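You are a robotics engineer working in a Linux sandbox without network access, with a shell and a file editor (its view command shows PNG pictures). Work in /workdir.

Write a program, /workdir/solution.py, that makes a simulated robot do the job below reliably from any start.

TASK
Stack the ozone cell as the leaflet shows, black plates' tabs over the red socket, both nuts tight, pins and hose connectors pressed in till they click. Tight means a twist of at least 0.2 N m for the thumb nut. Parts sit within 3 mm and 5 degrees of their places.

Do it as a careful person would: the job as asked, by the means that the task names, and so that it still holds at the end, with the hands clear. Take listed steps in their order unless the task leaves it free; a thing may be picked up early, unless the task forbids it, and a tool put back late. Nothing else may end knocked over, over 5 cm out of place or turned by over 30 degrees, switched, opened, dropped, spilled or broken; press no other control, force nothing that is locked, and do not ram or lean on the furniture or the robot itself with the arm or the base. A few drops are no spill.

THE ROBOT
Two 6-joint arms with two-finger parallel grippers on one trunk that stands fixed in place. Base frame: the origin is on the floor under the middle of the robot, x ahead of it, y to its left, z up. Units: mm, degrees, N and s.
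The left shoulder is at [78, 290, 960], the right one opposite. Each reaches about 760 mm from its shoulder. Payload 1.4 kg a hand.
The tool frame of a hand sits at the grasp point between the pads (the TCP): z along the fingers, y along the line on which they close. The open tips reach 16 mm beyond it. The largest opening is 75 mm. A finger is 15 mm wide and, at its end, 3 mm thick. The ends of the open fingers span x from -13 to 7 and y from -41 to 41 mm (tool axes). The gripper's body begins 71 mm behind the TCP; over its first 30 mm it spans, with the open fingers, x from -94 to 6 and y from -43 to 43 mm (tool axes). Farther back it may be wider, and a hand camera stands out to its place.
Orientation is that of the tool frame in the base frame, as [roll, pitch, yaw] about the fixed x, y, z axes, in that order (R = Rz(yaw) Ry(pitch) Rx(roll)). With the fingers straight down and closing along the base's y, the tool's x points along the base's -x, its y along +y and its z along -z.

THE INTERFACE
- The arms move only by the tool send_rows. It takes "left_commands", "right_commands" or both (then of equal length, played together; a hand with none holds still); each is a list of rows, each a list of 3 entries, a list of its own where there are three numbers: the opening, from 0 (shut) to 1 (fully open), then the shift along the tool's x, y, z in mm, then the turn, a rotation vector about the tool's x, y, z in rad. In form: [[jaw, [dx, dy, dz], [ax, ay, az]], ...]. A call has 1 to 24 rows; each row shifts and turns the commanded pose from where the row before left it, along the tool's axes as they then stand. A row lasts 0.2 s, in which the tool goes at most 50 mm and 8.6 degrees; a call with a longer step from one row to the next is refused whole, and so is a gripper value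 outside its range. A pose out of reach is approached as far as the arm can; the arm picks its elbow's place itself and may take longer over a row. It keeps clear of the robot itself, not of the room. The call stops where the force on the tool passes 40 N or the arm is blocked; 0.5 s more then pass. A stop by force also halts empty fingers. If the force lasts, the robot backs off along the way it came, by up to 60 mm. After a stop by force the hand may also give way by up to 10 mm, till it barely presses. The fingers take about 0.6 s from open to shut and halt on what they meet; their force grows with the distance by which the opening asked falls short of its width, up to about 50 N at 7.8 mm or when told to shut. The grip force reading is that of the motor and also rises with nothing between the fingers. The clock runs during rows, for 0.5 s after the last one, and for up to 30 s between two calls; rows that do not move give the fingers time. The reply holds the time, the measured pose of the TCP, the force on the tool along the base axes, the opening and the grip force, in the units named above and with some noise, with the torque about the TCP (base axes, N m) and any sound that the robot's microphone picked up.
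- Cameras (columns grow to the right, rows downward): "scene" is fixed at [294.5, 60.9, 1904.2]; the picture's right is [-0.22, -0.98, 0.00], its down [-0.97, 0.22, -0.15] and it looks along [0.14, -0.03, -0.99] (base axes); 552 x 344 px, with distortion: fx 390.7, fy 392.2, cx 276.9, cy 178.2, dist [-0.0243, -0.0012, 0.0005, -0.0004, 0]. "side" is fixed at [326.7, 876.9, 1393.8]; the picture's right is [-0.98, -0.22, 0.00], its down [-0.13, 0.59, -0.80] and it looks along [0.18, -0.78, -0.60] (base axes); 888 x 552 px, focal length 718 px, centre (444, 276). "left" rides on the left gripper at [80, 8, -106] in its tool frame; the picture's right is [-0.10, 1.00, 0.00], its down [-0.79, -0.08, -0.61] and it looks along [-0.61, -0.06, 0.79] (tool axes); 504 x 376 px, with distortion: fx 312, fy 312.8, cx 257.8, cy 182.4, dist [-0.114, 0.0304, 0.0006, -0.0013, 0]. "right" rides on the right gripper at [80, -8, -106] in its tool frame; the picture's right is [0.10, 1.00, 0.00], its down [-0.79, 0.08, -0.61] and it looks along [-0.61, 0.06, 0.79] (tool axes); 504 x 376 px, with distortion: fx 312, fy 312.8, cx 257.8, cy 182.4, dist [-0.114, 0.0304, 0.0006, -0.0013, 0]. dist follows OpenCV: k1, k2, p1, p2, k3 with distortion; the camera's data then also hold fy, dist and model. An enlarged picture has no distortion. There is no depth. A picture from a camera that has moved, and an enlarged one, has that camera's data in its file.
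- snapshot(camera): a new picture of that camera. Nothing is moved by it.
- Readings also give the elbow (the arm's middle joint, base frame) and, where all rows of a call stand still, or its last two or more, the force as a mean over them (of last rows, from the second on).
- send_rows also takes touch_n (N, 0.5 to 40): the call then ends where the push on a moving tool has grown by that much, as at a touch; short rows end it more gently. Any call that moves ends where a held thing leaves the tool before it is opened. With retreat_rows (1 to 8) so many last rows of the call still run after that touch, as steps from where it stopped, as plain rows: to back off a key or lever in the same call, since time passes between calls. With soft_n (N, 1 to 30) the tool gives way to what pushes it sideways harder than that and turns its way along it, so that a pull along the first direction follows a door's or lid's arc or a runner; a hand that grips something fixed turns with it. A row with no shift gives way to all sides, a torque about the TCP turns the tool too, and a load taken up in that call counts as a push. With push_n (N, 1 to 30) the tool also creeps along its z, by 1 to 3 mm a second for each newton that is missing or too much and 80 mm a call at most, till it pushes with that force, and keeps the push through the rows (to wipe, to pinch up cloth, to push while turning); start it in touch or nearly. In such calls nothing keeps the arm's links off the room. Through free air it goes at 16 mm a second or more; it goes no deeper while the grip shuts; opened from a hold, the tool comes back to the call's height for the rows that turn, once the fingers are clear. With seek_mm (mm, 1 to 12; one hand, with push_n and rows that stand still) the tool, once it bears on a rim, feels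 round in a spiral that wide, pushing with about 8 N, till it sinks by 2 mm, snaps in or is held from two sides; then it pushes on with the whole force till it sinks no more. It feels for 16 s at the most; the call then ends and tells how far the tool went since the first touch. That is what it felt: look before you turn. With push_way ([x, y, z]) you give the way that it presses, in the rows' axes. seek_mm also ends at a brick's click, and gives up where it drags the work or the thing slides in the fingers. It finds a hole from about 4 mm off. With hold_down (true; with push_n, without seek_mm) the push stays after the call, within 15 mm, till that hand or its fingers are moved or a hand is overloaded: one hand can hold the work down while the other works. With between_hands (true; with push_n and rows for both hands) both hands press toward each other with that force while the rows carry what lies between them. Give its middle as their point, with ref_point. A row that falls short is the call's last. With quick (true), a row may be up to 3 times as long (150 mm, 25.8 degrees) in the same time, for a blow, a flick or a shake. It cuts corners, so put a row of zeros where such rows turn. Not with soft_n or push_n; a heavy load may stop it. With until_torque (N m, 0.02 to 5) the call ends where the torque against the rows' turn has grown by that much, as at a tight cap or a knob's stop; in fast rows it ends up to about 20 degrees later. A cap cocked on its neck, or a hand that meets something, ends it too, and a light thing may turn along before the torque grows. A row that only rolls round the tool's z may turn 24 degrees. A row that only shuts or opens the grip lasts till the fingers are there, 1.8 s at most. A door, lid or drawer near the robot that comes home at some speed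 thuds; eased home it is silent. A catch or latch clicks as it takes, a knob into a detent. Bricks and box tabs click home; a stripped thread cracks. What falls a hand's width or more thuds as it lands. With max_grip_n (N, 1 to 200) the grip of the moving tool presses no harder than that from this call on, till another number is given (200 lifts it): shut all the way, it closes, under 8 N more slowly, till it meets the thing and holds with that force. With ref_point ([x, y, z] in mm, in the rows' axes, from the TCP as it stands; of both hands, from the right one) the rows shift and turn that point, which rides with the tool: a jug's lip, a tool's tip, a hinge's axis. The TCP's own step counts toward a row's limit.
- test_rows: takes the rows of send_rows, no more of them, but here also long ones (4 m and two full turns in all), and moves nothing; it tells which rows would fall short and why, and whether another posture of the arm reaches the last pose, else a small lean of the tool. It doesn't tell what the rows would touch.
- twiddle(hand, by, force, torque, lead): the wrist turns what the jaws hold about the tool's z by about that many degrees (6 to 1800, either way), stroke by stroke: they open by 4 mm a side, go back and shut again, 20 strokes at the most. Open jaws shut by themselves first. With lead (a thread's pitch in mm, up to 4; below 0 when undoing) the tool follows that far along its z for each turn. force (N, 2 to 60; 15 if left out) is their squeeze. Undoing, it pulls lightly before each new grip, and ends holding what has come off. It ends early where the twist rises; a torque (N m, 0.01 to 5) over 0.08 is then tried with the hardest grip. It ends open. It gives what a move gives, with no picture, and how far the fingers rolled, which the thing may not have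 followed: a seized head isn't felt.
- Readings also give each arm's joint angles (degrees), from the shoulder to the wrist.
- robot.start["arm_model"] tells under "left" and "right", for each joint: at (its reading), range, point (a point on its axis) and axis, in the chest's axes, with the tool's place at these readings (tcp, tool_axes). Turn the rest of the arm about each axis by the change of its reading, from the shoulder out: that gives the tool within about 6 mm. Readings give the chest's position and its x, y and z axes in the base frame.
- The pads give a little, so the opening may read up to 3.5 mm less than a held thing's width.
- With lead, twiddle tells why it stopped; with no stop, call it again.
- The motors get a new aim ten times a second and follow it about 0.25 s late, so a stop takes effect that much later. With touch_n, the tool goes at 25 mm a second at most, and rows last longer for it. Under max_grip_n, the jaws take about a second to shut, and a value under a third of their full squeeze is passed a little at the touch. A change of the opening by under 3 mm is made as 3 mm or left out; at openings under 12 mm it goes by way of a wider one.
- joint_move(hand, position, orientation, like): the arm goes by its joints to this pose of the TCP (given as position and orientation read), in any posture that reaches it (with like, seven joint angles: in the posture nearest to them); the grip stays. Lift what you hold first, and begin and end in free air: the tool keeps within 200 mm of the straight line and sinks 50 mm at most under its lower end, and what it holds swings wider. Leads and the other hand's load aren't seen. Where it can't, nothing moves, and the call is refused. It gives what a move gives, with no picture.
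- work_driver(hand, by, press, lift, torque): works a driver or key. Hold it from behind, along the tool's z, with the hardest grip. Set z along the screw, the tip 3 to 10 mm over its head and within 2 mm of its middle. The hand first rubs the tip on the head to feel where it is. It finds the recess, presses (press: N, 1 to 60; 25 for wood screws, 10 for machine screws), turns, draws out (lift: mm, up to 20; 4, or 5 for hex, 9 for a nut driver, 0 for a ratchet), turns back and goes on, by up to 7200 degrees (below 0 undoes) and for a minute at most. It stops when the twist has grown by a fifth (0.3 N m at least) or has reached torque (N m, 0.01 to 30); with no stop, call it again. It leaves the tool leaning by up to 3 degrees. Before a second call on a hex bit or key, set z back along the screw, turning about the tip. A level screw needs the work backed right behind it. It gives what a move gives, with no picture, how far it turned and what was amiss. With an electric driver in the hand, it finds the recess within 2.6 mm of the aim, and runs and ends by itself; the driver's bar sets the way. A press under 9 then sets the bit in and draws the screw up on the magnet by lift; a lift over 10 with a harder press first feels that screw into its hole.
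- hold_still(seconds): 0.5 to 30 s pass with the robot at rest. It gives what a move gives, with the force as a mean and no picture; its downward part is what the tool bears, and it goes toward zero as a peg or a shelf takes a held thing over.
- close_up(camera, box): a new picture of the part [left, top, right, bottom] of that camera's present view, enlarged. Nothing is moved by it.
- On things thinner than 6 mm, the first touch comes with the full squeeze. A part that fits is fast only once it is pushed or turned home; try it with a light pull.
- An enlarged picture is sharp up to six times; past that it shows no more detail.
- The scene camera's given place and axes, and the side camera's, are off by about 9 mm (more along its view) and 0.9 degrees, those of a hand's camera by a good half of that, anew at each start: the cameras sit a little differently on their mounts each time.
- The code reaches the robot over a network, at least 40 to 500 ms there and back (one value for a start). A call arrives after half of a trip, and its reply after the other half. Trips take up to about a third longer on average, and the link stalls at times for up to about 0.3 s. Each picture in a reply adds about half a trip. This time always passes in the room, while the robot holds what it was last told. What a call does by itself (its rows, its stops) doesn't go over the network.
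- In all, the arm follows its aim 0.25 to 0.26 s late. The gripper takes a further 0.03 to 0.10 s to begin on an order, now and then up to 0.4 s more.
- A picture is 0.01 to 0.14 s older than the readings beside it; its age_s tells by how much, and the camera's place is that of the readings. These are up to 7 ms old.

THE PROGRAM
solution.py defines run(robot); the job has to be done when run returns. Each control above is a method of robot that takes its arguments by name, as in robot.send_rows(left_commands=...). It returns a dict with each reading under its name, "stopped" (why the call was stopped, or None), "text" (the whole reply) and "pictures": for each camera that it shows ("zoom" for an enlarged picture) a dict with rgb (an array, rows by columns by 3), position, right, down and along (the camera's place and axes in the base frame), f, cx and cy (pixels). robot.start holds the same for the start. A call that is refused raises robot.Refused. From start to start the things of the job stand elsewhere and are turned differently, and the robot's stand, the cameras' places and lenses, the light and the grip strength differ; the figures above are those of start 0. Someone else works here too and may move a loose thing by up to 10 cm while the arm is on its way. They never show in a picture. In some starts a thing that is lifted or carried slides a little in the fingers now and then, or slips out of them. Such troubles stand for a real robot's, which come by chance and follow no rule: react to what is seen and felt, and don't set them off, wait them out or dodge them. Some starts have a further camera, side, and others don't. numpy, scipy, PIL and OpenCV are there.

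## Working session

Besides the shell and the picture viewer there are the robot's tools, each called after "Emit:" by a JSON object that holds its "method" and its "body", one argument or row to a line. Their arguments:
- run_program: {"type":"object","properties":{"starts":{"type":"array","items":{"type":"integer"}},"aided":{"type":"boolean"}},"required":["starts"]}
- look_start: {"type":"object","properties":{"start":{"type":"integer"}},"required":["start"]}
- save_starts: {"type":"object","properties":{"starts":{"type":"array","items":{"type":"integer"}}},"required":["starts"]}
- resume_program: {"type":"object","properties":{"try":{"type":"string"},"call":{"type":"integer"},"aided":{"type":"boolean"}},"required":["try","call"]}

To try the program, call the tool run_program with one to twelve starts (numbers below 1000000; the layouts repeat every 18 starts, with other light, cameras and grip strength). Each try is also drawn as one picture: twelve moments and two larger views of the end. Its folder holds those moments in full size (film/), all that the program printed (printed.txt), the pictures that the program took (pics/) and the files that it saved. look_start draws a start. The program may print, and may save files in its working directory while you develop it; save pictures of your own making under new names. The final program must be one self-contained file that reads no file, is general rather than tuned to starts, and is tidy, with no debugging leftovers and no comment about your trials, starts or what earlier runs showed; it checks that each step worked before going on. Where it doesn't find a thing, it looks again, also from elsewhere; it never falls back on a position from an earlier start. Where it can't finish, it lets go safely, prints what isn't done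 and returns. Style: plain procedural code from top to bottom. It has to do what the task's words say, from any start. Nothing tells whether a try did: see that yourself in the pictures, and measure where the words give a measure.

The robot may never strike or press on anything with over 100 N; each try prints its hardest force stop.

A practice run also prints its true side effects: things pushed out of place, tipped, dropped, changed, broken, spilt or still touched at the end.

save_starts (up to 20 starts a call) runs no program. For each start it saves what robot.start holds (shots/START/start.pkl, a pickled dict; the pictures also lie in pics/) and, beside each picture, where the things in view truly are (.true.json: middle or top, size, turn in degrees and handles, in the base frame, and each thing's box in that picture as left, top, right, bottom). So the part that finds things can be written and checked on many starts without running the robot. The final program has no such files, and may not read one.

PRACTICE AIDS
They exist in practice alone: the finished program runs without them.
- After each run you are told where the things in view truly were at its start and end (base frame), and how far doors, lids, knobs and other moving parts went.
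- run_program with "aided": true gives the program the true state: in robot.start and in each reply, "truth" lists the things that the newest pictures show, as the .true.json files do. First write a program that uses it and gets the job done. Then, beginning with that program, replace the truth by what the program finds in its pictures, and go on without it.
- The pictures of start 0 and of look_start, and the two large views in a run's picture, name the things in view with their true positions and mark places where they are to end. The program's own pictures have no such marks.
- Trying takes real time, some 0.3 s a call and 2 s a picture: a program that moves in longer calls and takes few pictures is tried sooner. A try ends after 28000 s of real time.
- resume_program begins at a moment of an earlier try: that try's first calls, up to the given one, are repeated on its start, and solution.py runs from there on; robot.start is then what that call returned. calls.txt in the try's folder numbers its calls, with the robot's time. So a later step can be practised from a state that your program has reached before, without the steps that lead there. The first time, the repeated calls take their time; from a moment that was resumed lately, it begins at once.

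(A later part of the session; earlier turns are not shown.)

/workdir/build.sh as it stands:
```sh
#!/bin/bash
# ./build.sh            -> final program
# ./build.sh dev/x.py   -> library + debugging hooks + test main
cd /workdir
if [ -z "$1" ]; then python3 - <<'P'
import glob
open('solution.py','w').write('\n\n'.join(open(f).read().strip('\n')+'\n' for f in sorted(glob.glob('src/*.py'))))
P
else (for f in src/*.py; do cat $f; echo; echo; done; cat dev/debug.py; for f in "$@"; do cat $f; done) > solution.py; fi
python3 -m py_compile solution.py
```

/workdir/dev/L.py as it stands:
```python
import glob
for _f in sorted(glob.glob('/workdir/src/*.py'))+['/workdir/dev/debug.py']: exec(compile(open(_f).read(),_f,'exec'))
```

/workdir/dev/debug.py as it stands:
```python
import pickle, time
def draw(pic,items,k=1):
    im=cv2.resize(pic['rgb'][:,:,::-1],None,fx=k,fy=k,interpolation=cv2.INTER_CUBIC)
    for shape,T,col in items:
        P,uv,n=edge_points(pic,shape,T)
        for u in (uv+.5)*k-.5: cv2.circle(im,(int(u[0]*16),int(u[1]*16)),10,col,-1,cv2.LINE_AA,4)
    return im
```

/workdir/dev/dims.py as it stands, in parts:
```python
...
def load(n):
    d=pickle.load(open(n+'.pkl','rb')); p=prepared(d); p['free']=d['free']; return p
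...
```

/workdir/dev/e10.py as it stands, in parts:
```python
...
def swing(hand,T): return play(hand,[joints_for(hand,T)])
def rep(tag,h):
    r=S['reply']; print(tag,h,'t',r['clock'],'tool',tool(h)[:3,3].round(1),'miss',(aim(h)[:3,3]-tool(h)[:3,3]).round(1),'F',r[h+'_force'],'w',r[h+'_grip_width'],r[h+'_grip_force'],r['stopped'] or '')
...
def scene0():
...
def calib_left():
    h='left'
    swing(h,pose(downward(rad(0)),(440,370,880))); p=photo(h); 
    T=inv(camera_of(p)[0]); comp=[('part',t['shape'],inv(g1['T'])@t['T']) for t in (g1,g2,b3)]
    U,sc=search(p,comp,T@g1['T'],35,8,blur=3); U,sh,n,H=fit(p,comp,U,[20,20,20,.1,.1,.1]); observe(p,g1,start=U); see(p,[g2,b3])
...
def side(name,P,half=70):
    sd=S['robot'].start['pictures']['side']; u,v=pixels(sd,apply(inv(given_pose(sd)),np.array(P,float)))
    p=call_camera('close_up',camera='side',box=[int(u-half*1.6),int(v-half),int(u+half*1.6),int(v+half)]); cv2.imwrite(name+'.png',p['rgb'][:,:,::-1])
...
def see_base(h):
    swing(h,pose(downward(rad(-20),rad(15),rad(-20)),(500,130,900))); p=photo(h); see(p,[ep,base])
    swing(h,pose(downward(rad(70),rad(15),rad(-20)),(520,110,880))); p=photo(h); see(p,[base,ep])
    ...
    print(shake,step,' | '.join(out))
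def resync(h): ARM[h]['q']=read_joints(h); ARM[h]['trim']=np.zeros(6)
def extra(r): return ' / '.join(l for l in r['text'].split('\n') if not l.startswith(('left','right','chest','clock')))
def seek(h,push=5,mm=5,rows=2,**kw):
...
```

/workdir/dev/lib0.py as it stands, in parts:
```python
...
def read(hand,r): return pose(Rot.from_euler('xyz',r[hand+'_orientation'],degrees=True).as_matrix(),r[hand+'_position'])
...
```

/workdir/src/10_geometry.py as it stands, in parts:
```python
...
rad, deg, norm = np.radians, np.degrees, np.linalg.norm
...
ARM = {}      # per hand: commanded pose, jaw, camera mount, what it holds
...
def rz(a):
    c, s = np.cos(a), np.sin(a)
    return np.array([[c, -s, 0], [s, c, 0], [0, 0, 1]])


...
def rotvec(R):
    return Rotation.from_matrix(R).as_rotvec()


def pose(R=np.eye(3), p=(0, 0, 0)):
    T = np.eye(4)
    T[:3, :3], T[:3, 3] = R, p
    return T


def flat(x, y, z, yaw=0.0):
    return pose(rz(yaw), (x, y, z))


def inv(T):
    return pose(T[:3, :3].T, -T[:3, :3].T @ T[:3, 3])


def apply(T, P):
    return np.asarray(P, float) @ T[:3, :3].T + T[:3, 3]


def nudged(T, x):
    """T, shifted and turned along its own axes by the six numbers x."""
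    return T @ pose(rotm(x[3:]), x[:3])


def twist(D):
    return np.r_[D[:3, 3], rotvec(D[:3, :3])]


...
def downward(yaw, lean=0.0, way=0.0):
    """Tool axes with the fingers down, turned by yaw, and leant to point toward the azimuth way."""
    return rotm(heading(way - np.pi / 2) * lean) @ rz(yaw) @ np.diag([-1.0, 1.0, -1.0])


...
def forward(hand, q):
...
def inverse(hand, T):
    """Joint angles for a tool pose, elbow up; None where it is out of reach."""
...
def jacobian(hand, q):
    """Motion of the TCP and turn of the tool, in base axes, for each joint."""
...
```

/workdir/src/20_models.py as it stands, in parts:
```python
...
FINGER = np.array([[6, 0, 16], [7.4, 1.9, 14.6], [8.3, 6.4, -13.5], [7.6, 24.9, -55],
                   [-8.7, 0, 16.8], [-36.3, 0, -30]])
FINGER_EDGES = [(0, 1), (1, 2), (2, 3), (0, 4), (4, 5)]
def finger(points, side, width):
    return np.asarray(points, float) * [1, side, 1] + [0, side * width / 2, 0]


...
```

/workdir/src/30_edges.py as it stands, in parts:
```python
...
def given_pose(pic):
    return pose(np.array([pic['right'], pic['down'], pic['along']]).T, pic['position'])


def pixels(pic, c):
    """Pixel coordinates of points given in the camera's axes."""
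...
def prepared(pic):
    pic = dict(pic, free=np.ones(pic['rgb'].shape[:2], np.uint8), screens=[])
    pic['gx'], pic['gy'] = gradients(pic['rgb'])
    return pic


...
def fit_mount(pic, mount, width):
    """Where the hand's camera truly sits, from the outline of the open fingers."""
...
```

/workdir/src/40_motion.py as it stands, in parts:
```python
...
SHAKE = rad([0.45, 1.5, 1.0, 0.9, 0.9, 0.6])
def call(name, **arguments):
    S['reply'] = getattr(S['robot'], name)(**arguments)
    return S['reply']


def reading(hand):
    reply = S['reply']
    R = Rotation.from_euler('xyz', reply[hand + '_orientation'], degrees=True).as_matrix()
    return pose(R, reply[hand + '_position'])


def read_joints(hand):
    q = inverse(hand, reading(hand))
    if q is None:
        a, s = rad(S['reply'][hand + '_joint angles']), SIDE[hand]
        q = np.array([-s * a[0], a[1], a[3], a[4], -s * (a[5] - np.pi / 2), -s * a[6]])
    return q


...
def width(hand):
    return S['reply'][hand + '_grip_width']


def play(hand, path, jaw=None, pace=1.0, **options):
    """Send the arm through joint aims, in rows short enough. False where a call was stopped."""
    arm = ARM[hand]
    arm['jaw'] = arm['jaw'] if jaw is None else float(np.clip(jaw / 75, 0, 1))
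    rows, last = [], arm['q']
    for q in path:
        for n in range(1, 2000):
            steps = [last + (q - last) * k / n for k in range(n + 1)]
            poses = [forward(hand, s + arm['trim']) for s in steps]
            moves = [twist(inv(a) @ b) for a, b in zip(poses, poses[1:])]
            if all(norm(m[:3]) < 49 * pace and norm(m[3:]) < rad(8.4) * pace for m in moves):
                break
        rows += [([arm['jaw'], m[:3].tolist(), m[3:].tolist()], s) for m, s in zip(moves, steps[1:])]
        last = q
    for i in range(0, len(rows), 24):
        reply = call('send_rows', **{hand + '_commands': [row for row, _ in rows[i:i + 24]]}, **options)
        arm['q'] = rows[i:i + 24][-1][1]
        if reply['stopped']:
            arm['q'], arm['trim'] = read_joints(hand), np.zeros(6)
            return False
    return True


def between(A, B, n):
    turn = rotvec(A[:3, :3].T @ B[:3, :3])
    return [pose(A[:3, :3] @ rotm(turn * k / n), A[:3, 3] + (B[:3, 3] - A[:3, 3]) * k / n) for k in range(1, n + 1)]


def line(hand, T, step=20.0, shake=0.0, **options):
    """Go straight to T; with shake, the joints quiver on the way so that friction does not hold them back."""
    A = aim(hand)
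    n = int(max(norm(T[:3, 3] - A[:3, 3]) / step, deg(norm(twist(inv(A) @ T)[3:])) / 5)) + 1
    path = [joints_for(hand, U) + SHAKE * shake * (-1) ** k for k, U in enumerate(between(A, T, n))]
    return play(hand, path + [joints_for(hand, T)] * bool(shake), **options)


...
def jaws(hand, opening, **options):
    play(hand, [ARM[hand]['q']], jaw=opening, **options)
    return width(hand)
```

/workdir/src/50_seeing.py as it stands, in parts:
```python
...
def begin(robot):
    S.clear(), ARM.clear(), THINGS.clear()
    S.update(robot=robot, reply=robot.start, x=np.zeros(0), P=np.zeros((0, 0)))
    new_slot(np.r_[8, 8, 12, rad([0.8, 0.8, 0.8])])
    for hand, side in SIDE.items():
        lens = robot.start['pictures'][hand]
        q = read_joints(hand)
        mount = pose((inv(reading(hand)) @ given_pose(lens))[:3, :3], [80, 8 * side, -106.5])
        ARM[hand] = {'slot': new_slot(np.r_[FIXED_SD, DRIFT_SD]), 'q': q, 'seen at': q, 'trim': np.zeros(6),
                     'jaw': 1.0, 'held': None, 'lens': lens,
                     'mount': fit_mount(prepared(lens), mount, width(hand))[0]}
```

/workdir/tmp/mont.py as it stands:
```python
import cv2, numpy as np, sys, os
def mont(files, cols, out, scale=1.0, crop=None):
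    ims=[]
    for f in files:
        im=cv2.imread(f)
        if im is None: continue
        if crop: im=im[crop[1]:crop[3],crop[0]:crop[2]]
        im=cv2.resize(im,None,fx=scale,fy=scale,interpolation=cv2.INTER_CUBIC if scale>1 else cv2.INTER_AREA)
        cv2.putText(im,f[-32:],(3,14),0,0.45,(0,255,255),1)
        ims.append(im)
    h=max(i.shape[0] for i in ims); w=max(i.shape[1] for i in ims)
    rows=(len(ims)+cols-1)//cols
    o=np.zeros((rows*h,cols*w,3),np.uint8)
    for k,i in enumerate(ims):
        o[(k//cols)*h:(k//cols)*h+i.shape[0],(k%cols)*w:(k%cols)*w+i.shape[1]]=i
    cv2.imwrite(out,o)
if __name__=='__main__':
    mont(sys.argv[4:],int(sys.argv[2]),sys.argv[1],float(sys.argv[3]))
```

Emit:
{"method": "run_program", "body": {
  "starts": [0]
}}

```text
start 0: the program ran to its end; ended at 1031 s after 378 calls; force stops 0; side effects: none; picture: runs/014_start0/film.png
truly, at the start (base frame, mm): cell gasket middle [444.0, 368.0, 759.0], turned -89.0 degrees; anode plate middle [610.0, 387.0, 758.0], turned -89.0 degrees; cell gasket middle [527.0, 369.0, 759.0], turned -89.0 degrees; cathode plate middle [693.0, 388.0, 758.0], turned -89.0 degrees; cell gasket middle [400.0, -180.0, 759.0], turned -90.0 degrees; anode plate middle [649.0, -163.0, 758.0], turned -90.0 degrees; cell gasket middle [483.0, -180.0, 759.0], turned -90.0 degrees; cathode plate middle [566.0, -163.0, 758.0], turned -90.0 degrees; cell gasket middle [717.0, 22.0, 759.0], turned -90.0 degrees; end plate middle [667.0, 190.0, 749.0], turned 94.0 degrees; spacer bush middle [481.0, -63.0, 745.0], turned 43.0 degrees; spacer bush middle [380.0, 376.0, 745.0], turned -109.0 degrees; thumb nut middle [440.0, -18.0, 748.0], turned 90.0 degrees; hose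 connector middle [364.0, -434.0, 748.0], turned -147.0 degrees; red terminal pin middle [471.0, -353.0, 787.0], turned -158.0 degrees; thumb nut middle [413.0, 33.0, 748.0], turned 88.0 degrees
truly, at the end (base frame, mm): cell gasket middle [444.0, 368.0, 759.0], turned -89.0 degrees; anode plate middle [610.0, 387.0, 758.0], turned -89.0 degrees; cell gasket middle [527.0, 369.0, 759.0], turned -89.0 degrees; cathode plate middle [693.0, 388.0, 758.0], turned -89.0 degrees; cell gasket middle [400.0, -180.0, 759.0], turned -90.0 degrees; anode plate middle [649.0, -163.0, 758.0], turned -90.0 degrees; cell gasket middle [483.0, -180.0, 759.0], turned -90.0 degrees; cathode plate middle [566.0, -163.0, 758.0], turned -90.0 degrees; cell gasket middle [717.0, 22.0, 759.0], turned -90.0 degrees; end plate middle [667.0, 190.0, 749.0], turned 94.0 degrees; spacer bush middle [481.0, -63.0, 745.0], turned 43.0 degrees; spacer bush middle [380.0, 376.0, 745.0], turned -109.0 degrees; thumb nut middle [440.0, -18.0, 748.0], turned 90.0 degrees; hose connector middle [364.0, -434.0, 748.0], turned -147.0 degrees; red terminal pin middle [471.0, -353.0, 787.0], turned -158.0 degrees; thumb nut middle [413.0, 33.0, 748.0], turned 88.0 degrees

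 [ 0.88 -1.13 -3.2  -0.26  0.24  0.42]]
noise [0.14 0.02 0.05 0.   0.   0.  ]
4 2 1 [-1.36  0.62 -6.85 -0.31  0.92 -0.15] [1.29 0.94 2.24 0.05 0.3  0.09] late [0.21 0.1  0.64]
4 5 1 [-0.89  0.13 -5.66 -0.55  0.61 -0.28] [0.5  0.37 1.15 0.09 0.21 0.12] late [0.09 0.09 0.14]
4 10 1 [-0.85  0.54 -4.96 -0.44  0.63 -0.13] [0.63 0.5  1.41 0.05 0.21 0.17] late [0.06 0.07 0.15]
4 16 1 [ 1.32 -0.16 -3.34 -0.29  0.77 -0.25] [0.79 0.8  1.18 0.11 0.22 0.12] late [0.16 0.09 0.33]
4 10 2 [ 1.71 -0.71 -4.16 -0.4   0.91 -0.32] [0.37 0.51 0.83 0.09 0.08 0.14] late [0.05 0.06 0.15]
3 16 2 [ 3.98 -3.27 -3.19 -0.25  0.59 -0.12] [0.83 1.33 1.06 0.08 0.23 0.18] late [0.04 0.03 0.07]
7 16 1 [ 3.51 -4.8  -4.89 -0.53  0.84 -0.24] [0.5  0.47 1.2  0.1  0.15 0.1 ] late [0.17 0.14 0.41]
dither 1 23 [ 4.79 -5.72  2.55  0.08 -0.01 -0.07] [0.87 0.43 1.36 0.05 0.14 0.08] late [0.08 0.11 0.14]
dither 0.8 23 [ 4.95 -5.81  2.93  0.09 -0.02 -0.16] [1.13 0.33 1.84 0.04 0.22 0.09] late [0.03 0.16 0.14]
dither 0.6 23 [ 4.63 -5.26  3.04  0.2  -0.02 -0.14] [0.52 0.4  1.49 0.04 0.1  0.1 ] late [0.1  0.22 0.21]
dither 0.8 12 [ 4.71 -5.59  2.52  0.23  0.04 -0.16] [0.88 0.59 2.29 0.08 0.25 0.11] late [0.07 0.14 0.11]
[[ 3.44 -5.77  6.    0.55 -0.72 -0.1 ]
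 [ 3.29 -6.66  5.9   0.48 -0.79 -0.2 ]
 [ 3.39 -6.69  5.9   0.48 -0.79 -0.2 ]
 [ 3.39 -6.69  5.8   0.48 -0.79 -0.2 ]]
noise [0.06 0.04 0.05 0.04 0.04 0.  ]
4 2 1 [ 0.73 -6.27 -2.93 -0.02  0.73 -0.17] [1.18 0.96 0.8  0.16 0.12 0.17] late [0.12 0.09 0.14]
4 5 1 [ 0.45 -6.65 -1.91 -0.02  0.68 -0.24] [0.66 0.6  0.77 0.09 0.18 0.12] late [0.05 0.1  0.1 ]
4 10 1 [ 0.96 -6.95 -2.5  -0.07  0.61 -0.27] [0.91 0.46 1.64 0.1  0.32 0.13] late [0.13 0.06 0.12]
4 16 1 [ 1.59 -5.46 -1.93  0.07  0.62 -0.28] [1.   1.21 0.95 0.18 0.16 0.14] late [0.07 0.07 0.09]
4 10 2 [ 2.57 -3.71 -0.32  0.19  0.31 -0.23] [0.56 0.31 1.32 0.09 0.26 0.16] late [0.05 0.04 0.05]
3 16 2 [ 2.65 -3.62 -0.04  0.31  0.36 -0.3 ] [0.73 0.21 0.9  0.12 0.28 0.13] late [0.05 0.07 0.07]
7 16 1 [ 2.2  -3.71 -0.22  0.34  0.66 -0.3 ] [0.37 0.45 0.59 0.12 0.14 0.14] late [0.12 0.06 0.15]
dither 1 23 [ 3.99 -4.16  5.76  0.63 -0.1  -0.17] [0.88 0.45 0.64 0.09 0.19 0.11] late [0.06 0.2  0.09]
dither 0.8 23 [ 3.73 -4.59  6.2   0.6  -0.1  -0.24] [0.65 0.46 0.44 0.06 0.1  0.13] late [0.07 0.16 0.07]
dither 0.6 23 [ 3.82 -4.18  5.46  0.61 -0.06 -0.14] [0.8  0.3  0.61 0.05 0.17 0.16] late [0.09 0.18 0.08]
dither 0.8 12 [ 3.39 -3.99  5.84  0.61 -0.06 -0.18] [0.75 0.48 0.77 0.07 0.18 0.14] late [0.07 0.05 0.04]
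```

```bash
cd /workdir && cat > dev/e13.py <<'E'
def run(robot):
    begin(robot); h='left'
    swing(h,pose(downward(rad(0)),(380,380,900)))
    def raw(row,n):
        for i in range(n//24): call('send_rows',left_commands=[[1,list(r[:3]),list(r[3:])] for r in (row*24)[:24]])
    def still():
        resync(h); play(h,[ARM[h]['q']+SHAKE*(1-i/23*.75)*(-1)**i for i in range(23)]+[ARM[h]['q']]); return reading(h)
    for row,n in (([[.04,0,0,0,0,0]],240),([[0,.14,0,0,0,0]],120),([[0,-.34,0,0,0,0]],72),([[0,0,0,0,0,.0004]],240),([[0,0,0,0,0,-.0014]],120),([[0,0,0,0,0,.0034]],48),
                  ([[2,.04,0,0,0,.0004],[-2,.04,0,0,0,.0004]],240),([[2,-.14,0,0,0,-.0014],[-2,-.14,0,0,0,-.0014]],120),([[2.04,0,0,0,0,.0104],[-1.96,0,0,0,0,-.0096]],240)):
        A=still(); raw(row,n); B=still(); D=np.eye(4)
        for r in (row*n)[:n]: D=nudged(D,np.array(r,float))
        a=twist(D); b=twist(inv(A)@B); print(row,a[:3],deg(a[5]).round(2),'->',b[:3],deg(b[3:]))
E
./build.sh dev/e10.py dev/e13.py
```

```text
(no output)
```

Emit:
{"method": "run_program", "body": {
  "starts": [0]
}}

```text
start 0: the program ran to its end; ended at 425 s after 79 calls; force stops 0; side effects: none; picture: runs/015_start0/film.png
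truly, at the start (base frame, mm): cell gasket middle [444.0, 368.0, 759.0], turned -89.0 degrees; anode plate middle [610.0, 387.0, 758.0], turned -89.0 degrees; cell gasket middle [527.0, 369.0, 759.0], turned -89.0 degrees; cathode plate middle [693.0, 388.0, 758.0], turned -89.0 degrees; cell gasket middle [400.0, -180.0, 759.0], turned -90.0 degrees; anode plate middle [649.0, -163.0, 758.0], turned -90.0 degrees; cell gasket middle [483.0, -180.0, 759.0], turned -90.0 degrees; cathode plate middle [566.0, -163.0, 758.0], turned -90.0 degrees; cell gasket middle [717.0, 22.0, 759.0], turned -90.0 degrees; end plate middle [667.0, 190.0, 749.0], turned 94.0 degrees; spacer bush middle [481.0, -63.0, 745.0], turned 43.0 degrees; spacer bush middle [380.0, 376.0, 745.0], turned -109.0 degrees; thumb nut middle [440.0, -18.0, 748.0], turned 90.0 degrees; hose connector middle [364.0, -434.0, 748.0], turned -147.0 degrees; red terminal pin middle [471.0, -353.0, 787.0], turned -158.0 degrees; thumb nut middle [413.0, 33.0, 748.0], turned 88.0 degrees
truly, at the end (base frame, mm): cell gasket middle [444.0, 368.0, 759.0], turned -89.0 degrees; anode plate middle [610.0, 387.0, 758.0], turned -89.0 degrees; cell gasket middle [527.0, 369.0, 759.0], turned -89.0 degrees; cathode plate middle [693.0, 388.0, 758.0], turned -89.0 degrees; cell gasket middle [400.0, -180.0, 759.0], turned -90.0 degrees; anode plate middle [649.0, -163.0, 758.0], turned -90.0 degrees; cell gasket middle [483.0, -180.0, 759.0], turned -90.0 degrees; cathode plate middle [566.0, -163.0, 758.0], turned -90.0 degrees; cell gasket middle [717.0, 22.0, 759.0], turned -90.0 degrees; end plate middle [667.0, 190.0, 749.0], turned 94.0 degrees; spacer bush middle [481.0, -63.0, 745.0], turned 43.0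 degrees; spacer bush middle [380.0, 376.0, 745.0], turned -109.0 degrees; thumb nut middle [440.0, -18.0, 748.0], turned 90.0 degrees; hose connector middle [364.0, -434.0, 748.0], turned -147.0 degrees; red terminal pin middle [471.0, -353.0, 787.0], turned -158.0 degrees; thumb nut middle [413.0, 33.0, 748.0], turned 88.0 degrees
[[0.04, 0, 0, 0, 0, 0]] [9.6 0.  0. ] 0.0 -> [-0.9 -0.8  0.2] [ 0.1 -0.   0. ]
[[0, 0.14, 0, 0, 0, 0]] [ 0.  16.8  0. ] 0.0 -> [ 0.39 12.1  -1.22] [ 0.  -0.1 -0.2]
[[0, -0.34, 0, 0, 0, 0]] [  0.   -24.48   0.  ] 0.0 -> [ -0.82 -21.5   -0.97] [-0.  -0.2  0.1]
[[0, 0, 0, 0, 0, 0.0004]] [0. 0. 0.] 5.5 -> [0.5 0.2 0.3] [-0.13  0.01  4.8 ]
[[0, 0, 0, 0, 0, -0.0014]] [0. 0. 0.] -9.63 -> [-0.84  0.78  0.59] [-0.05 -0.04 -9.6 ]
[[0, 0, 0, 0, 0, 0.0034]] [0. 0. 0.] 9.35 -> [0.25 0.62 0.1 ] [-0.    0.03  9.4 ]
[[2, 0.04, 0, 0, 0, 0.0004], [-2, 0.04, 0, 0, 0, 0.0004]] [-0.45  9.49  0.  ] 5.5 -> [ 0.55 -0.74  0.4 ] [0.09 0.12 5.  ]
[[2, -0.14, 0, 0, 0, -0.0014], [-2, -0.14, 0, 0, 0, -0.0014]] [ -1.38 -16.55   0.  ] -9.63 -> [ -0.24 -11.51   0.24] [ 0.04  0.27 -9.7 ]
[[2.04, 0, 0, 0, 0, 0.0104], [-1.96, 0, 0, 0, 0, -0.0096]] [ 9.71 -1.99  0.  ] 5.5 -> [ 0.83 -2.99  0.01] [0.07 0.23 6.1 ]
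```

```bash
cd /workdir && python3 - <<'E'
s=open('src/40_motion.py').read()
a=s.index("def play("); b=s.index("def between(")
s=s[:a]+'''def resync(hand):
    ARM[hand].update(q=read_joints(hand), sent=reading(hand), trim=np.zeros(6))


def play(hand, path, jaw=None, pace=1.0, **options):
    """Send the arm through joint aims, in rows short enough. False where a call was stopped."""
    arm = ARM[hand]
    arm['jaw'] = arm['jaw'] if jaw is None else float(np.clip(jaw / 75, 0, 1))
    steps, last = [], arm['q']
    for q in path:
        n = 1
        while True:
            poses = [forward(hand, last + (q - last) * k / n) for k in range(n + 1)]
            moves = np.array([twist(inv(a) @ b) for a, b in zip(poses, poses[1:])])
            excess = max(norm(moves[:, :3], axis=1).max() / 45, norm(moves[:, 3:], axis=1).max() / rad(7.5)) / pace
            if excess <= 1:
                break
            n = int(n * excess) + 1
        steps += [last + (q - last) * k / n for k in range(1, n + 1)]
        last = q
    for i in range(0, len(steps), 24):
        rows = []
        for q in steps[i:i + 24]:
            # The robot takes rows to 0.1 mm and 0.01 degrees; what is cut off goes into the next row.
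            move = twist(inv(arm['sent']) @ forward(hand, q + arm['trim']))
            move = np.r_[move[:3].round(1), rad(deg(move[3:]).round(2))]
            rows.append([arm['jaw'], move[:3].tolist(), move[3:].tolist()])
            arm.update(q=q, sent=nudged(arm['sent'], move))
        if call('send_rows', **{hand + '_commands': rows}, **options)['stopped']:
            resync(hand)
            return False
    return True


'''+s[b:]
open('src/40_motion.py','w').write(s)
s=open('src/50_seeing.py').read()
s=s.replace("""'q': q, 'seen at': q, 'trim': np.zeros(6),
                     'jaw': 1.0, 'held': None, 'lens': lens,
                     'mount': fit_mount(prepared(lens), mount, width(hand))[0]}""","""'seen at': q, 'jaw': 1.0, 'held': None,
                     'lens': lens, 'mount': fit_mount(prepared(lens), mount, width(hand))[0]}
        resync(hand)""")
open('src/50_seeing.py','w').write(s)
s=open('dev/e10.py').read()
s=s.replace("def resync(h): ARM[h]['q']=read_joints(h); ARM[h]['trim']=np.zeros(6)\n","")
open('dev/e10.py','w').write(s)
E
cat > dev/e13.py <<'E'
def run(robot):
    begin(robot); h='left'; rng=np.random.default_rng(0)
    def err(q):
        T=reading(h); U=forward(h,q); R=rz(q[0]); return np.r_[(U[:3,3]-T[:3,3])@R,deg(rotvec(U[:3,:3]@T[:3,:3].T)@R)]
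    for P,R in (((545,100,860),downward(rad(90),rad(15),rad(-90))),((450,380,860),downward(rad(60)))):
        T=pose(R,P); swing(h,T); q0=ARM[h]['q'].copy()
        B=rad([.3,.9,.5,.4,.4,.25]); s=np.array([1,1,1,-1,1,1])
        for trav,rows,pw in ((4,5,1),(4,10,1),(4,16,1),(4,10,2),(3,16,2),(7,16,1),(7,16,2)):
            E=[];F=[]
            for k in range(8):
                q=q0+rng.uniform(-1,1,6)*rad(.4); a=q-s*B*trav
                play(h,[a,a,a,a]+[q+(a-q)*(1-(i+1)/rows)**pw for i in range(rows)]+[q,q]); E.append(err(q))
            E=np.array(E); print(trav,rows,pw,E.mean(0),E.std(0,ddof=1))
        for amp,rows in ((1,22),(.6,22),(.8,12)):
            E=[];F=[]
            for k in range(8):
                q=q0+rng.uniform(-1,1,6)*rad(.6)
                play(h,[q+SHAKE*amp*(1-i/rows*.75)*(-1)**(i-rows) for i in range(rows)]+[q,q]); E.append(err(q))
            E=np.array(E); print('dither',amp,rows,E.mean(0),E.std(0,ddof=1))
E
./build.sh dev/e10.py dev/e13.py
```

```text
(no output)
```

Emit:
{"method": "run_program", "body": {
  "starts": [0]
}}

```text
start 0: the program ran to its end; ended at 729 s after 162 calls; force stops 0; side effects: none; picture: runs/016_start0/film.png
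truly, at the start (base frame, mm): cell gasket middle [444.0, 368.0, 759.0], turned -89.0 degrees; anode plate middle [610.0, 387.0, 758.0], turned -89.0 degrees; cell gasket middle [527.0, 369.0, 759.0], turned -89.0 degrees; cathode plate middle [693.0, 388.0, 758.0], turned -89.0 degrees; cell gasket middle [400.0, -180.0, 759.0], turned -90.0 degrees; anode plate middle [649.0, -163.0, 758.0], turned -90.0 degrees; cell gasket middle [483.0, -180.0, 759.0], turned -90.0 degrees; cathode plate middle [566.0, -163.0, 758.0], turned -90.0 degrees; cell gasket middle [717.0, 22.0, 759.0], turned -90.0 degrees; end plate middle [667.0, 190.0, 749.0], turned 94.0 degrees; spacer bush middle [481.0, -63.0, 745.0], turned 43.0 degrees; spacer bush middle [380.0, 376.0, 745.0], turned -109.0 degrees; thumb nut middle [440.0, -18.0, 748.0], turned 90.0 degrees; hose connector middle [364.0, -434.0, 748.0], turned -147.0 degrees; red terminal pin middle [471.0, -353.0, 787.0], turned -158.0 degrees; thumb nut middle [413.0, 33.0, 748.0], turned 88.0 degrees
truly, at the end (base frame, mm): cell gasket middle [444.0, 368.0, 759.0], turned -89.0 degrees; anode plate middle [610.0, 387.0, 758.0], turned -89.0 degrees; cell gasket middle [527.0, 369.0, 759.0], turned -89.0 degrees; cathode plate middle [693.0, 388.0, 758.0], turned -89.0 degrees; cell gasket middle [400.0, -180.0, 759.0], turned -90.0 degrees; anode plate middle [649.0, -163.0, 758.0], turned -90.0 degrees; cell gasket middle [483.0, -180.0, 759.0], turned -90.0 degrees; cathode plate middle [566.0, -163.0, 758.0], turned -90.0 degrees; cell gasket middle [717.0, 22.0, 759.0], turned -90.0 degrees; end plate middle [667.0, 190.0, 749.0], turned 94.0 degrees; spacer bush middle [481.0, -63.0, 745.0], turned 43.0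 degrees; spacer bush middle [380.0, 376.0, 745.0], turned -109.0 degrees; thumb nut middle [440.0, -18.0, 748.0], turned 90.0 degrees; hose connector middle [364.0, -434.0, 748.0], turned -147.0 degrees; red terminal pin middle [471.0, -353.0, 787.0], turned -158.0 degrees; thumb nut middle [413.0, 33.0, 748.0], turned 88.0 degrees
4 5 1 [-0.95  0.28 -5.68 -0.44  0.6  -0.18] [0.69 0.36 0.94 0.17 0.19 0.11]
4 10 1 [-0.82  0.41 -5.86 -0.38  0.67 -0.13] [0.49 0.44 0.91 0.08 0.18 0.18]
4 16 1 [-1.03  0.41 -6.23 -0.26  0.8  -0.16] [0.64 0.58 1.32 0.11 0.21 0.16]
4 10 2 [-0.8   0.18 -5.54 -0.34  0.64 -0.21] [0.74 0.34 1.03 0.05 0.19 0.06]
3 16 2 [-0.48  0.47 -5.22 -0.23  0.61 -0.16] [0.28 0.47 0.61 0.07 0.1  0.16]
7 16 1 [-0.98  0.47 -6.03 -0.44  0.61 -0.09] [0.78 0.34 1.47 0.16 0.21 0.06]
7 16 2 [-1.07 -0.04 -5.69 -0.38  0.75 -0.13] [0.42 0.3  1.31 0.13 0.17 0.14]
dither 1 22 [-0.02 -0.36  0.62  0.04  0.03 -0.07] [0.67 0.34 1.13 0.06 0.16 0.11]
dither 0.6 22 [ 0.95 -0.42  2.66  0.03 -0.25 -0.04] [0.6  0.43 1.09 0.04 0.18 0.13]
dither 0.8 12 [ 0.48 -0.08  2.48  0.03 -0.22 -0.03] [0.72 0.43 1.56 0.05 0.2  0.13]
4 5 1 [-1.22  0.39 -4.95 -0.26  0.8  -0.14] [0.56 0.6  0.61 0.14 0.15 0.14]
4 10 1 [-1.5   0.56 -4.45 -0.27  0.66 -0.19] [0.51 0.43 0.8  0.07 0.19 0.1 ]
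4 16 1 [-1.39  0.26 -5.07 -0.25  0.86 -0.11] [0.4  0.56 0.83 0.1  0.18 0.1 ]
4 10 2 [-1.45  0.2  -5.01 -0.29  0.82 -0.15] [0.54 0.38 0.59 0.08 0.2  0.15]
3 16 2 [-1.06  0.11 -4.28 -0.24  0.62 -0.15] [0.58 0.34 1.07 0.12 0.25 0.13]
7 16 1 [-1.5   0.42 -4.92 -0.19  0.74 -0.08] [0.62 0.28 0.83 0.12 0.15 0.15]
7 16 2 [-0.54  0.01 -3.96 -0.42  0.52 -0.12] [0.9  0.34 1.07 0.07 0.25 0.13]
dither 1 22 [ 0.77 -0.49  1.18  0.06 -0.16 -0.12] [1.03 0.34 1.15 0.04 0.23 0.11]
dither 0.6 22 [ 0.56 -0.34  0.82  0.04 -0.13 -0.1 ] [0.81 0.51 0.64 0.05 0.18 0.15]
dither 0.8 12 [ 0.91 -0.06  1.31  0.06 -0.19 -0.03] [0.77 0.45 0.63 0.05 0.09 0.11]
```

```bash
cd /workdir && python3 - <<'E'
exec(open('/workdir/dev/L.py').read())
np.set_printoptions(precision=3,suppress=True,linewidth=170)
log=pickle.load(open('runs/006_start0/ramp.pkl','rb'))
for j in range(6):
    e=[];t=[]
    for jj,q,T,F,M in log:
        if jj!=j: continue
        qr=inverse('left',T); J=jacobian('left',qr); tau=J.T@np.r_[np.array(F)/1000,M]
        e.append((q-qr)[j]); t.append(tau[j])
    e=np.array(e);t=np.array(t); k=np.polyfit(e,t,1); print(j,'K',k,'corr',np.corrcoef(e,t)[0,1].round(2),'e range',deg(e.min()).round(2),deg(e.max()).round(2),'tau range',t.min().round(2),t.max().round(2))
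    if j in(1,2): print(np.c_[deg(e),t][::4].T)
E
```

```text
0 K [-16.622   0.04 ] corr -0.23 e range -0.33 0.25 tau range -0.31 0.62
1 K [-7.833  0.064] corr -0.31 e range -1.22 0.93 tau range -0.66 0.73
[[ 0.471  0.728  0.665  0.749  0.632  0.854  0.685  0.77   0.444  0.119 -0.221 -0.493 -0.717 -1.012 -0.654 -0.899 -1.061 -1.223 -0.686 -0.379 -0.115  0.257]
 [-0.216  0.231 -0.296 -0.01   0.102 -0.137  0.119  0.354 -0.083  0.443 -0.042 -0.232  0.527  0.19  -0.133  0.733  0.098 -0.158 -0.436  0.081  0.169  0.031]]
2 K [0.598 0.171] corr 0.01 e range -0.51 0.41 tau range -0.73 0.96
[[-0.101  0.043 -0.126  0.075  0.331 -0.053  0.164  0.298 -0.076 -0.015 -0.006  0.318  0.069 -0.045 -0.28  -0.461 -0.239 -0.342 -0.139 -0.025 -0.385 -0.397]
 [ 0.853 -0.385  0.122 -0.329  0.465  0.822 -0.52  -0.425  0.496 -0.062  0.092  0.458  0.21   0.076 -0.711  0.923  0.304  0.443 -0.146 -0.384 -0.27  -0.097]]
3 K [-18.507   0.082] corr -0.31 e range -0.48 0.73 tau range -0.76 0.71
4 K [-3.777 -0.018] corr -0.25 e range -0.7 0.59 tau range -0.23 0.19
5 K [-1.72 -0.01] corr -0.23 e range -0.45 0.62 tau range -0.12 0.1
```

```bash
cd /workdir && cat > dev/e13.py <<'E'
def run(robot):
    begin(robot); scene0(); h='left'; base['T']=flat(553,90,740,rad(90)); log=[]
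    calib_left(); see_base(h); jaws(h,0)
    def rec(tag):
        r=call('hold_still',seconds=1.0); log.append((tag,ARM[h]['q'].copy(),read_joints(h),r[h+'_force'],r[h+'_moment'],r.get(h+'_mean force')))
    for R in (downward(rad(-20),rad(30),rad(-20)),downward(rad(60),rad(30),rad(-110))):
        P=np.array([440,180,756.]); swing(h,pose(R,P+[0,0,60])); line(h,pose(R,P+[0,0,10]))
        for d in ([0,0,-5],[0,0,-10],[0,0,-20],[0,0,-30],[0,8,-30],[0,-8,-30],[8,0,-30],[-8,0,-30],[0,0,-45],[0,0,-30],[0,0,-15]):
            ok=line(h,pose(R,P+d),3); rec('table'); rep(str(d),h)
            if not ok: break
        line(h,pose(R,P+[0,0,80]))
    pickle.dump(log,open('log.pkl','wb'))
    for name,P,R in (('base',np.array([490,110,760.]),downward(rad(0),rad(10),0)),('rack',np.array([385,335,763.]),downward(rad(0),rad(0),0))):
        swing(h,pose(R,P+[0,0,100])); line(h,pose(R,P),5); rep(name,h)
        for d in (10,20,30,40):
            ok=line(h,pose(R,P+[d,0,0]),3); rep(name+str(d),h)
            if not ok: break
        side(name,P+[60,0,0]); line(h,pose(R,P)); line(h,pose(R,P+[0,0,100]))
E
./build.sh dev/e10.py dev/e13.py
```

```text
(no output)
```

Emit:
{"method": "run_program", "body": {
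  "starts": [0]
}}

```text
start 0: the program ran to its end; ended at 117 s after 71 calls; force stops 1, the hardest at 41 N; side effects: none; picture: runs/017_start0/film.png
truly, at the start (base frame, mm): cell gasket middle [444.0, 368.0, 759.0], turned -89.0 degrees; anode plate middle [610.0, 387.0, 758.0], turned -89.0 degrees; cell gasket middle [527.0, 369.0, 759.0], turned -89.0 degrees; cathode plate middle [693.0, 388.0, 758.0], turned -89.0 degrees; cell gasket middle [400.0, -180.0, 759.0], turned -90.0 degrees; anode plate middle [649.0, -163.0, 758.0], turned -90.0 degrees; cell gasket middle [483.0, -180.0, 759.0], turned -90.0 degrees; cathode plate middle [566.0, -163.0, 758.0], turned -90.0 degrees; cell gasket middle [717.0, 22.0, 759.0], turned -90.0 degrees; end plate middle [667.0, 190.0, 749.0], turned 94.0 degrees; spacer bush middle [481.0, -63.0, 745.0], turned 43.0 degrees; spacer bush middle [380.0, 376.0, 745.0], turned -109.0 degrees; thumb nut middle [440.0, -18.0, 748.0], turned 90.0 degrees; hose connector middle [364.0, -434.0, 748.0], turned -147.0 degrees; red terminal pin middle [471.0, -353.0, 787.0], turned -158.0 degrees; thumb nut middle [413.0, 33.0, 748.0], turned 88.0 degrees
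truly, at the end (base frame, mm): cell gasket middle [455.0, 372.0, 759.0], turned -87.0 degrees; anode plate middle [609.0, 388.0, 758.0], turned -90.0 degrees; cell gasket middle [526.0, 371.0, 759.0], turned -90.0 degrees; cathode plate middle [692.0, 388.0, 758.0], turned -90.0 degrees; cell gasket middle [400.0, -180.0, 759.0], turned -90.0 degrees; anode plate middle [649.0, -163.0, 758.0], turned -90.0 degrees; cell gasket middle [483.0, -180.0, 759.0], turned -90.0 degrees; cathode plate middle [566.0, -163.0, 758.0], turned -90.0 degrees; cell gasket middle [717.0, 22.0, 759.0], turned -90.0 degrees; end plate middle [667.0, 190.0, 749.0], turned 94.0 degrees; spacer bush middle [481.0, -63.0, 745.0], turned 43.0 degrees; spacer bush middle [380.0, 376.0, 745.0], turned -109.0 degrees; thumb nut middle [440.0, -18.0, 748.0], turned 90.0 degrees; hose connector middle [364.0, -434.0, 748.0], turned -147.0 degrees; red terminal pin middle [471.0, -353.0, 787.0], turned -158.0 degrees; thumb nut middle [413.0, 33.0, 748.0], turned 88.0 degrees
41.4 176.6 755.7] miss [ -1.4  -4.6 -29.7] F [-13.6, 5.6, 27.5] w 0.0 35.0 
[8, 0, -30] left t 36.0 tool [442.7 179.4 755.6] miss [  5.3   0.6 -29.6] F [-16.2, 3.1, 29.0] w 0.0 35.5 
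[-8, 0, -30] left t 39.5 tool [440.8 177.6 755.7] miss [ -8.8   2.4 -29.7] F [-10.5, 3.7, 26.4] w 0.0 35.0 
[0, 0, -45] left t 42.7 tool [441.3 179.7 757. ] miss [-0.2  0.  -0. ] F [-1.6, 0.8, 3.8] w 0.0 0.6 
[0, 0, -5] left t 52.0 tool [439.1 178.8 758.4] miss [ 0.9  1.2 -7.4] F [-0.5, 1.3, 4.3] w 0.0 0.0 
[0, 0, -10] left t 54.6 tool [439.5 178.7 758.1] miss [  0.5   1.3 -12.1] F [-3.0, 1.0, 6.7] w 0.2 0.6 
[0, 0, -20] left t 57.6 tool [439.4 178.4 757.8] miss [  0.6   1.6 -21.8] F [-3.1, 2.7, 8.4] w 0.2 1.7 
[0, 0, -30] left t 60.7 tool [439.9 179.1 756.9] miss [  0.1   0.9 -30.9] F [-3.3, 5.0, 12.8] w 0.4 2.4 
[0, 8, -30] left t 63.5 tool [439.8 180.  756.8] miss [  0.2   8.  -30.8] F [-2.8, 2.6, 10.5] w 0.2 1.2 
[0, -8, -30] left t 67.0 tool [439.8 178.7 756.8] miss [  0.2  -6.7 -30.8] F [-1.6, 7.1, 14.8] w 0.6 2.5 
[8, 0, -30] left t 70.0 tool [440.5 179.5 756.7] miss [  7.5   0.5 -30.7] F [-3.8, 4.2, 12.5] w 0.4 1.9 
[-8, 0, -30] left t 73.4 tool [439.  179.4 756.8] miss [ -7.    0.6 -30.8] F [1.1, 6.2, 13.5] w 0.2 1.5 
[0, 0, -45] left t 76.8 tool [439.9 179.6 756. ] miss [  0.1   0.4 -45. ] F [-2.9, 7.3, 17.5] w 0.4 2.3 
[0, 0, -30] left t 80.3 tool [440.  179.5 756.9] miss [  0.    0.5 -30.9] F [0.8, 5.9, 12.1] w 0.2 1.7 
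[0, 0, -15] left t 83.7 tool [439.7 179.6 757.3] miss [  0.3   0.4 -16.3] F [2.0, 4.2, 7.5] w 0.0 0.2 
base left t 92.8 tool [490.5 107.8 767.1] miss [-0.5  2.2 -7.1] F [0.3, 0.9, 2.8] w 0.0 0.4 
base10 left t 94.3 tool [491.8 109.  767.2] miss [ 8.2  1.  -7.2] F [-4.3, 1.1, 4.0] w 0.0 0.6 
base20 left t 95.7 tool [493.  109.2 767.5] miss [17.   0.8 -7.5] F [-6.0, 0.8, 4.5] w 0.0 0.1 
base30 left t 97.1 tool [494.4 109.2 768.1] miss [25.6  0.8 -8.1] F [-7.8, 1.6, 5.0] w 0.0 0.2 
base40 left t 98.5 tool [495.4 109.  768.4] miss [34.6  1.  -8.4] F [-7.7, 0.8, 5.3] w 0.0 0.3 
rack left t 108.1 tool [386.4 335.9 762.1] miss [-1.4 -0.9  0.9] F [0.1, 0.1, 0.0] w 0.0 0.1 
rack10 left t 109.5 tool [393.3 335.6 759.6] miss [ 1.7 -0.6  3.4] F [-1.4, -0.2, 1.8] w 0.0 0.0 
rack20 left t 110.9 tool [399.  336.  761.1] miss [ 6.  -1.   1.9] F [-2.2, -0.6, 2.2] w 0.0 0.1 
rack30 left t 112.3 tool [405.3 336.  762.4] miss [ 9.7 -1.   0.6] F [-3.5, -0.5, 1.1] w 0.0 0.0 
rack40 left t 113.7 tool [412.  336.2 762.9] miss [13.  -1.2  0.1] F [-3.3, 0.9, 1.9] w 0.0 0.0
```

```bash
cd /workdir && python3 - <<'E'
exec(open('/workdir/dev/L.py').read())
np.set_printoptions(precision=2,suppress=True,linewidth=170)
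log=pickle.load(open('runs/017_start0/log.pkl','rb'))
E=[];Tq=[]
for tag,q,qr,F,M,Fm in log:
    J=jacobian('left',qr); tau=-J.T@np.r_[np.array(Fm or F)/1000,M]; E.append(q-qr); Tq.append(tau); print(deg(q-qr),tau,M,Fm)
E=np.array(E);Tq=np.array(Tq)
print((E*Tq).sum(0)/(E*E).sum(0))
E
grep -m3 -A0 "\[0, 0" runs/017_start0/printed.txt
```

```text
[ 0.07  0.88  0.27 -0.78  0.13  0.2 ] [ 0.09  1.33  0.4   0.01 -0.01  0.02] [0.03, -0.03, 0.03] [-1.43, 0.12, 4.17]
[ 0.01  1.8   0.24 -1.58  0.04  0.24] [ 0.02  2.34  0.41 -0.21  0.03 -0.  ] [0.06, 0.01, 0.01] [-3.26, 0.93, 8.02]
[ 0.06  3.63  0.33 -3.5   0.07  0.28] [ 0.02  5.19  0.84 -0.53 -0.02  0.05] [0.06, 0.1, 0.03] [-7.42, 2.13, 18.06]
[ 0.06  5.47  0.33 -5.34  0.07  0.28] [ 0.05  7.16  0.71 -0.98 -0.06  0.03] [0.04, 0.08, -0.01] [-11.68, 3.46, 25.57]
[ 0.46  5.15  0.84 -5.45 -0.94  1.15] [ 0.31  7.17  0.97 -0.84 -0.28  0.16] [0.04, 0.15, 0.05] [-11.01, 2.39, 25.29]
[-0.54  5.63  0.04 -5.46  0.18 -0.6 ] [-0.39  7.33 -0.2  -1.58  0.15 -0.05] [0.0, 0.02, -0.05] [-14.61, 5.7, 27.72]
[ 0.2   5.87 -0.16 -6.47 -0.06  0.69] [ 0.13  7.72 -0.1  -1.72 -0.13  0.07] [0.02, 0.02, 0.0] [-15.43, 4.35, 28.94]
[-0.23  4.95  0.84 -4.05 -0.4   0.09] [-0.22  7.31  1.15 -0.61  0.03 -0.  ] [0.05, 0.11, -0.01] [-10.42, 3.83, 25.48]
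[-0.01  0.01 -0.06  0.15 -0.02 -0.01] [-0.07  0.79  0.02 -0.16  0.04  0.02] [0.04, 0.05, 0.03] [-1.4, 0.52, 3.03]
[ 0.13  1.11 -0.32 -0.75 -0.21 -0.25] [-0.14  1.06 -0.09 -0.63 -0.19 -0.09] [0.07, 0.0, -0.03] [-1.84, 1.02, 3.97]
[-0.03  1.27  0.24 -1.98 -0.72 -0.22] [ 0.04  1.79 -0.06 -0.95 -0.28 -0.09] [0.27, -0.06, -0.01] [-2.91, 0.83, 6.46]
[-0.11  2.38  0.35 -3.55 -1.1  -0.25] [-0.35  2.84  0.42 -1.07 -0.39 -0.1 ] [0.34, -0.05, -0.05] [-2.47, 1.82, 9.14]
[-0.73  2.66  1.09 -5.68 -2.76 -0.79] [-0.99  3.93  0.56 -1.49 -0.61 -0.26] [0.23, -0.09, -0.11] [-3.52, 3.99, 12.68]
[-0.05  2.45  0.96 -5.1  -3.81 -0.17] [-0.27  3.49  0.65 -1.23 -0.83 -0.12] [0.15, -0.01, -0.09] [-2.34, 1.67, 11.02]
[-2.05  2.19  1.37 -6.45 -3.5  -1.73] [-2.7   4.84  1.38 -1.29 -0.48 -0.26] [0.14, -0.02, -0.14] [-1.43, 7.93, 14.21]
[-1.05  2.5   0.13 -6.38 -3.62 -0.56] [-1.24  3.74  0.3  -1.68 -0.61 -0.24] [0.14, -0.04, -0.04] [-4.09, 4.62, 12.59]
[-1.19  2.31  1.62 -4.63 -3.95 -0.64] [-2.04  5.04  2.23 -0.63 -0.73 -0.04] [0.21, 0.0, -0.12] [1.47, 5.25, 13.2]
[-1.41  3.96  0.93 -7.86 -4.63 -0.62] [-2.06  5.47  1.   -1.93 -0.91 -0.25] [0.18, -0.03, -0.07] [-3.73, 6.77, 17.26]
[-1.4   1.76  1.56 -6.24 -4.66 -0.67] [-2.31  4.58  1.91 -0.74 -0.65 -0.02] [0.12, 0.05, -0.06] [1.2, 5.88, 12.19]
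[-1.07  0.52  0.99 -3.5  -3.5  -0.22] [-1.58  3.19  1.61 -0.24 -0.44  0.07] [0.11, -0.01, 0.03] [1.73, 3.56, 7.87]
[80.7  81.62 66.08 12.33 10.1   9.81]
[0, 0, -5] left t 18.0 tool [441.9 179.2 756.8] miss [-1.9  0.8 -5.8] F [-1.0, 0.6, 4.7] w 0.0 35.2 
[0, 0, -10] left t 20.7 tool [441.9 179.3 756.6] miss [ -1.9   0.7 -10.6] F [-3.1, 0.0, 7.0] w 0.0 34.9 
[0, 0, -20] left t 23.7 tool [441.8 179.  756.3] miss [ -1.8   1.  -20.3] F [-7.7, 1.5, 17.4] w 0.0 34.9 
```

```bash
cd /workdir
cat > dev/t13.py <<'E'
exec(open('/workdir/dev/L.py').read())
ims=[]
for n in 'abc':
    d=pickle.load(open(f'runs/006_start0/side_{n}.pkl','rb')); p=d['pic']; r=d['r']
    T=pose(Rotation.from_euler('xyz',r['left_orientation'],degrees=True).as_matrix(),r['left_position'])
    T=forward('left',inverse('left',T)+rad([0.1,-2,2.7,-2.9,-.5,-2.4])); U=inv(given_pose(p))@T
    im=p['rgb'][:,:,::-1].copy(); im=np.clip(255*(im/255.)**0.6,0,255).astype(np.uint8)
    def ln(a,b,c):
        u=pixels(p,apply(U,[a,b])); cv2.line(im,tuple(u[0].astype(int)),tuple(u[1].astype(int)),c,1,cv2.LINE_AA)
    def bx(x0,x1,y0,y1,z0,z1,c):
        for y in(y0,y1):
            for z in(z0,z1): ln((x0,y,z),(x1,y,z),c)
            for x in(x0,x1): ln((x,y,z0),(x,y,z1),c)
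        for x in(x0,x1):
            for z in(z0,z1): ln((x,y0,z),(x,y1,z),c)
    bx(-94,6,-43,43,-101,-71,(0,255,0)); bx(70,110,-10,26,-135,-95,(0,255,255))
    for s in(-1,1):
        for a,b in FINGER_EDGES: ln(*finger(FINGER[[a,b]],s,75),(0,0,255))
    cv2.imwrite(f'tmp/d{n}.png',im)
E
python3 dev/t13.py; python3 tmp/mont.py tmp/m1.png 2 0.9 tmp/d[abc].png
```

```text
(no output)
```

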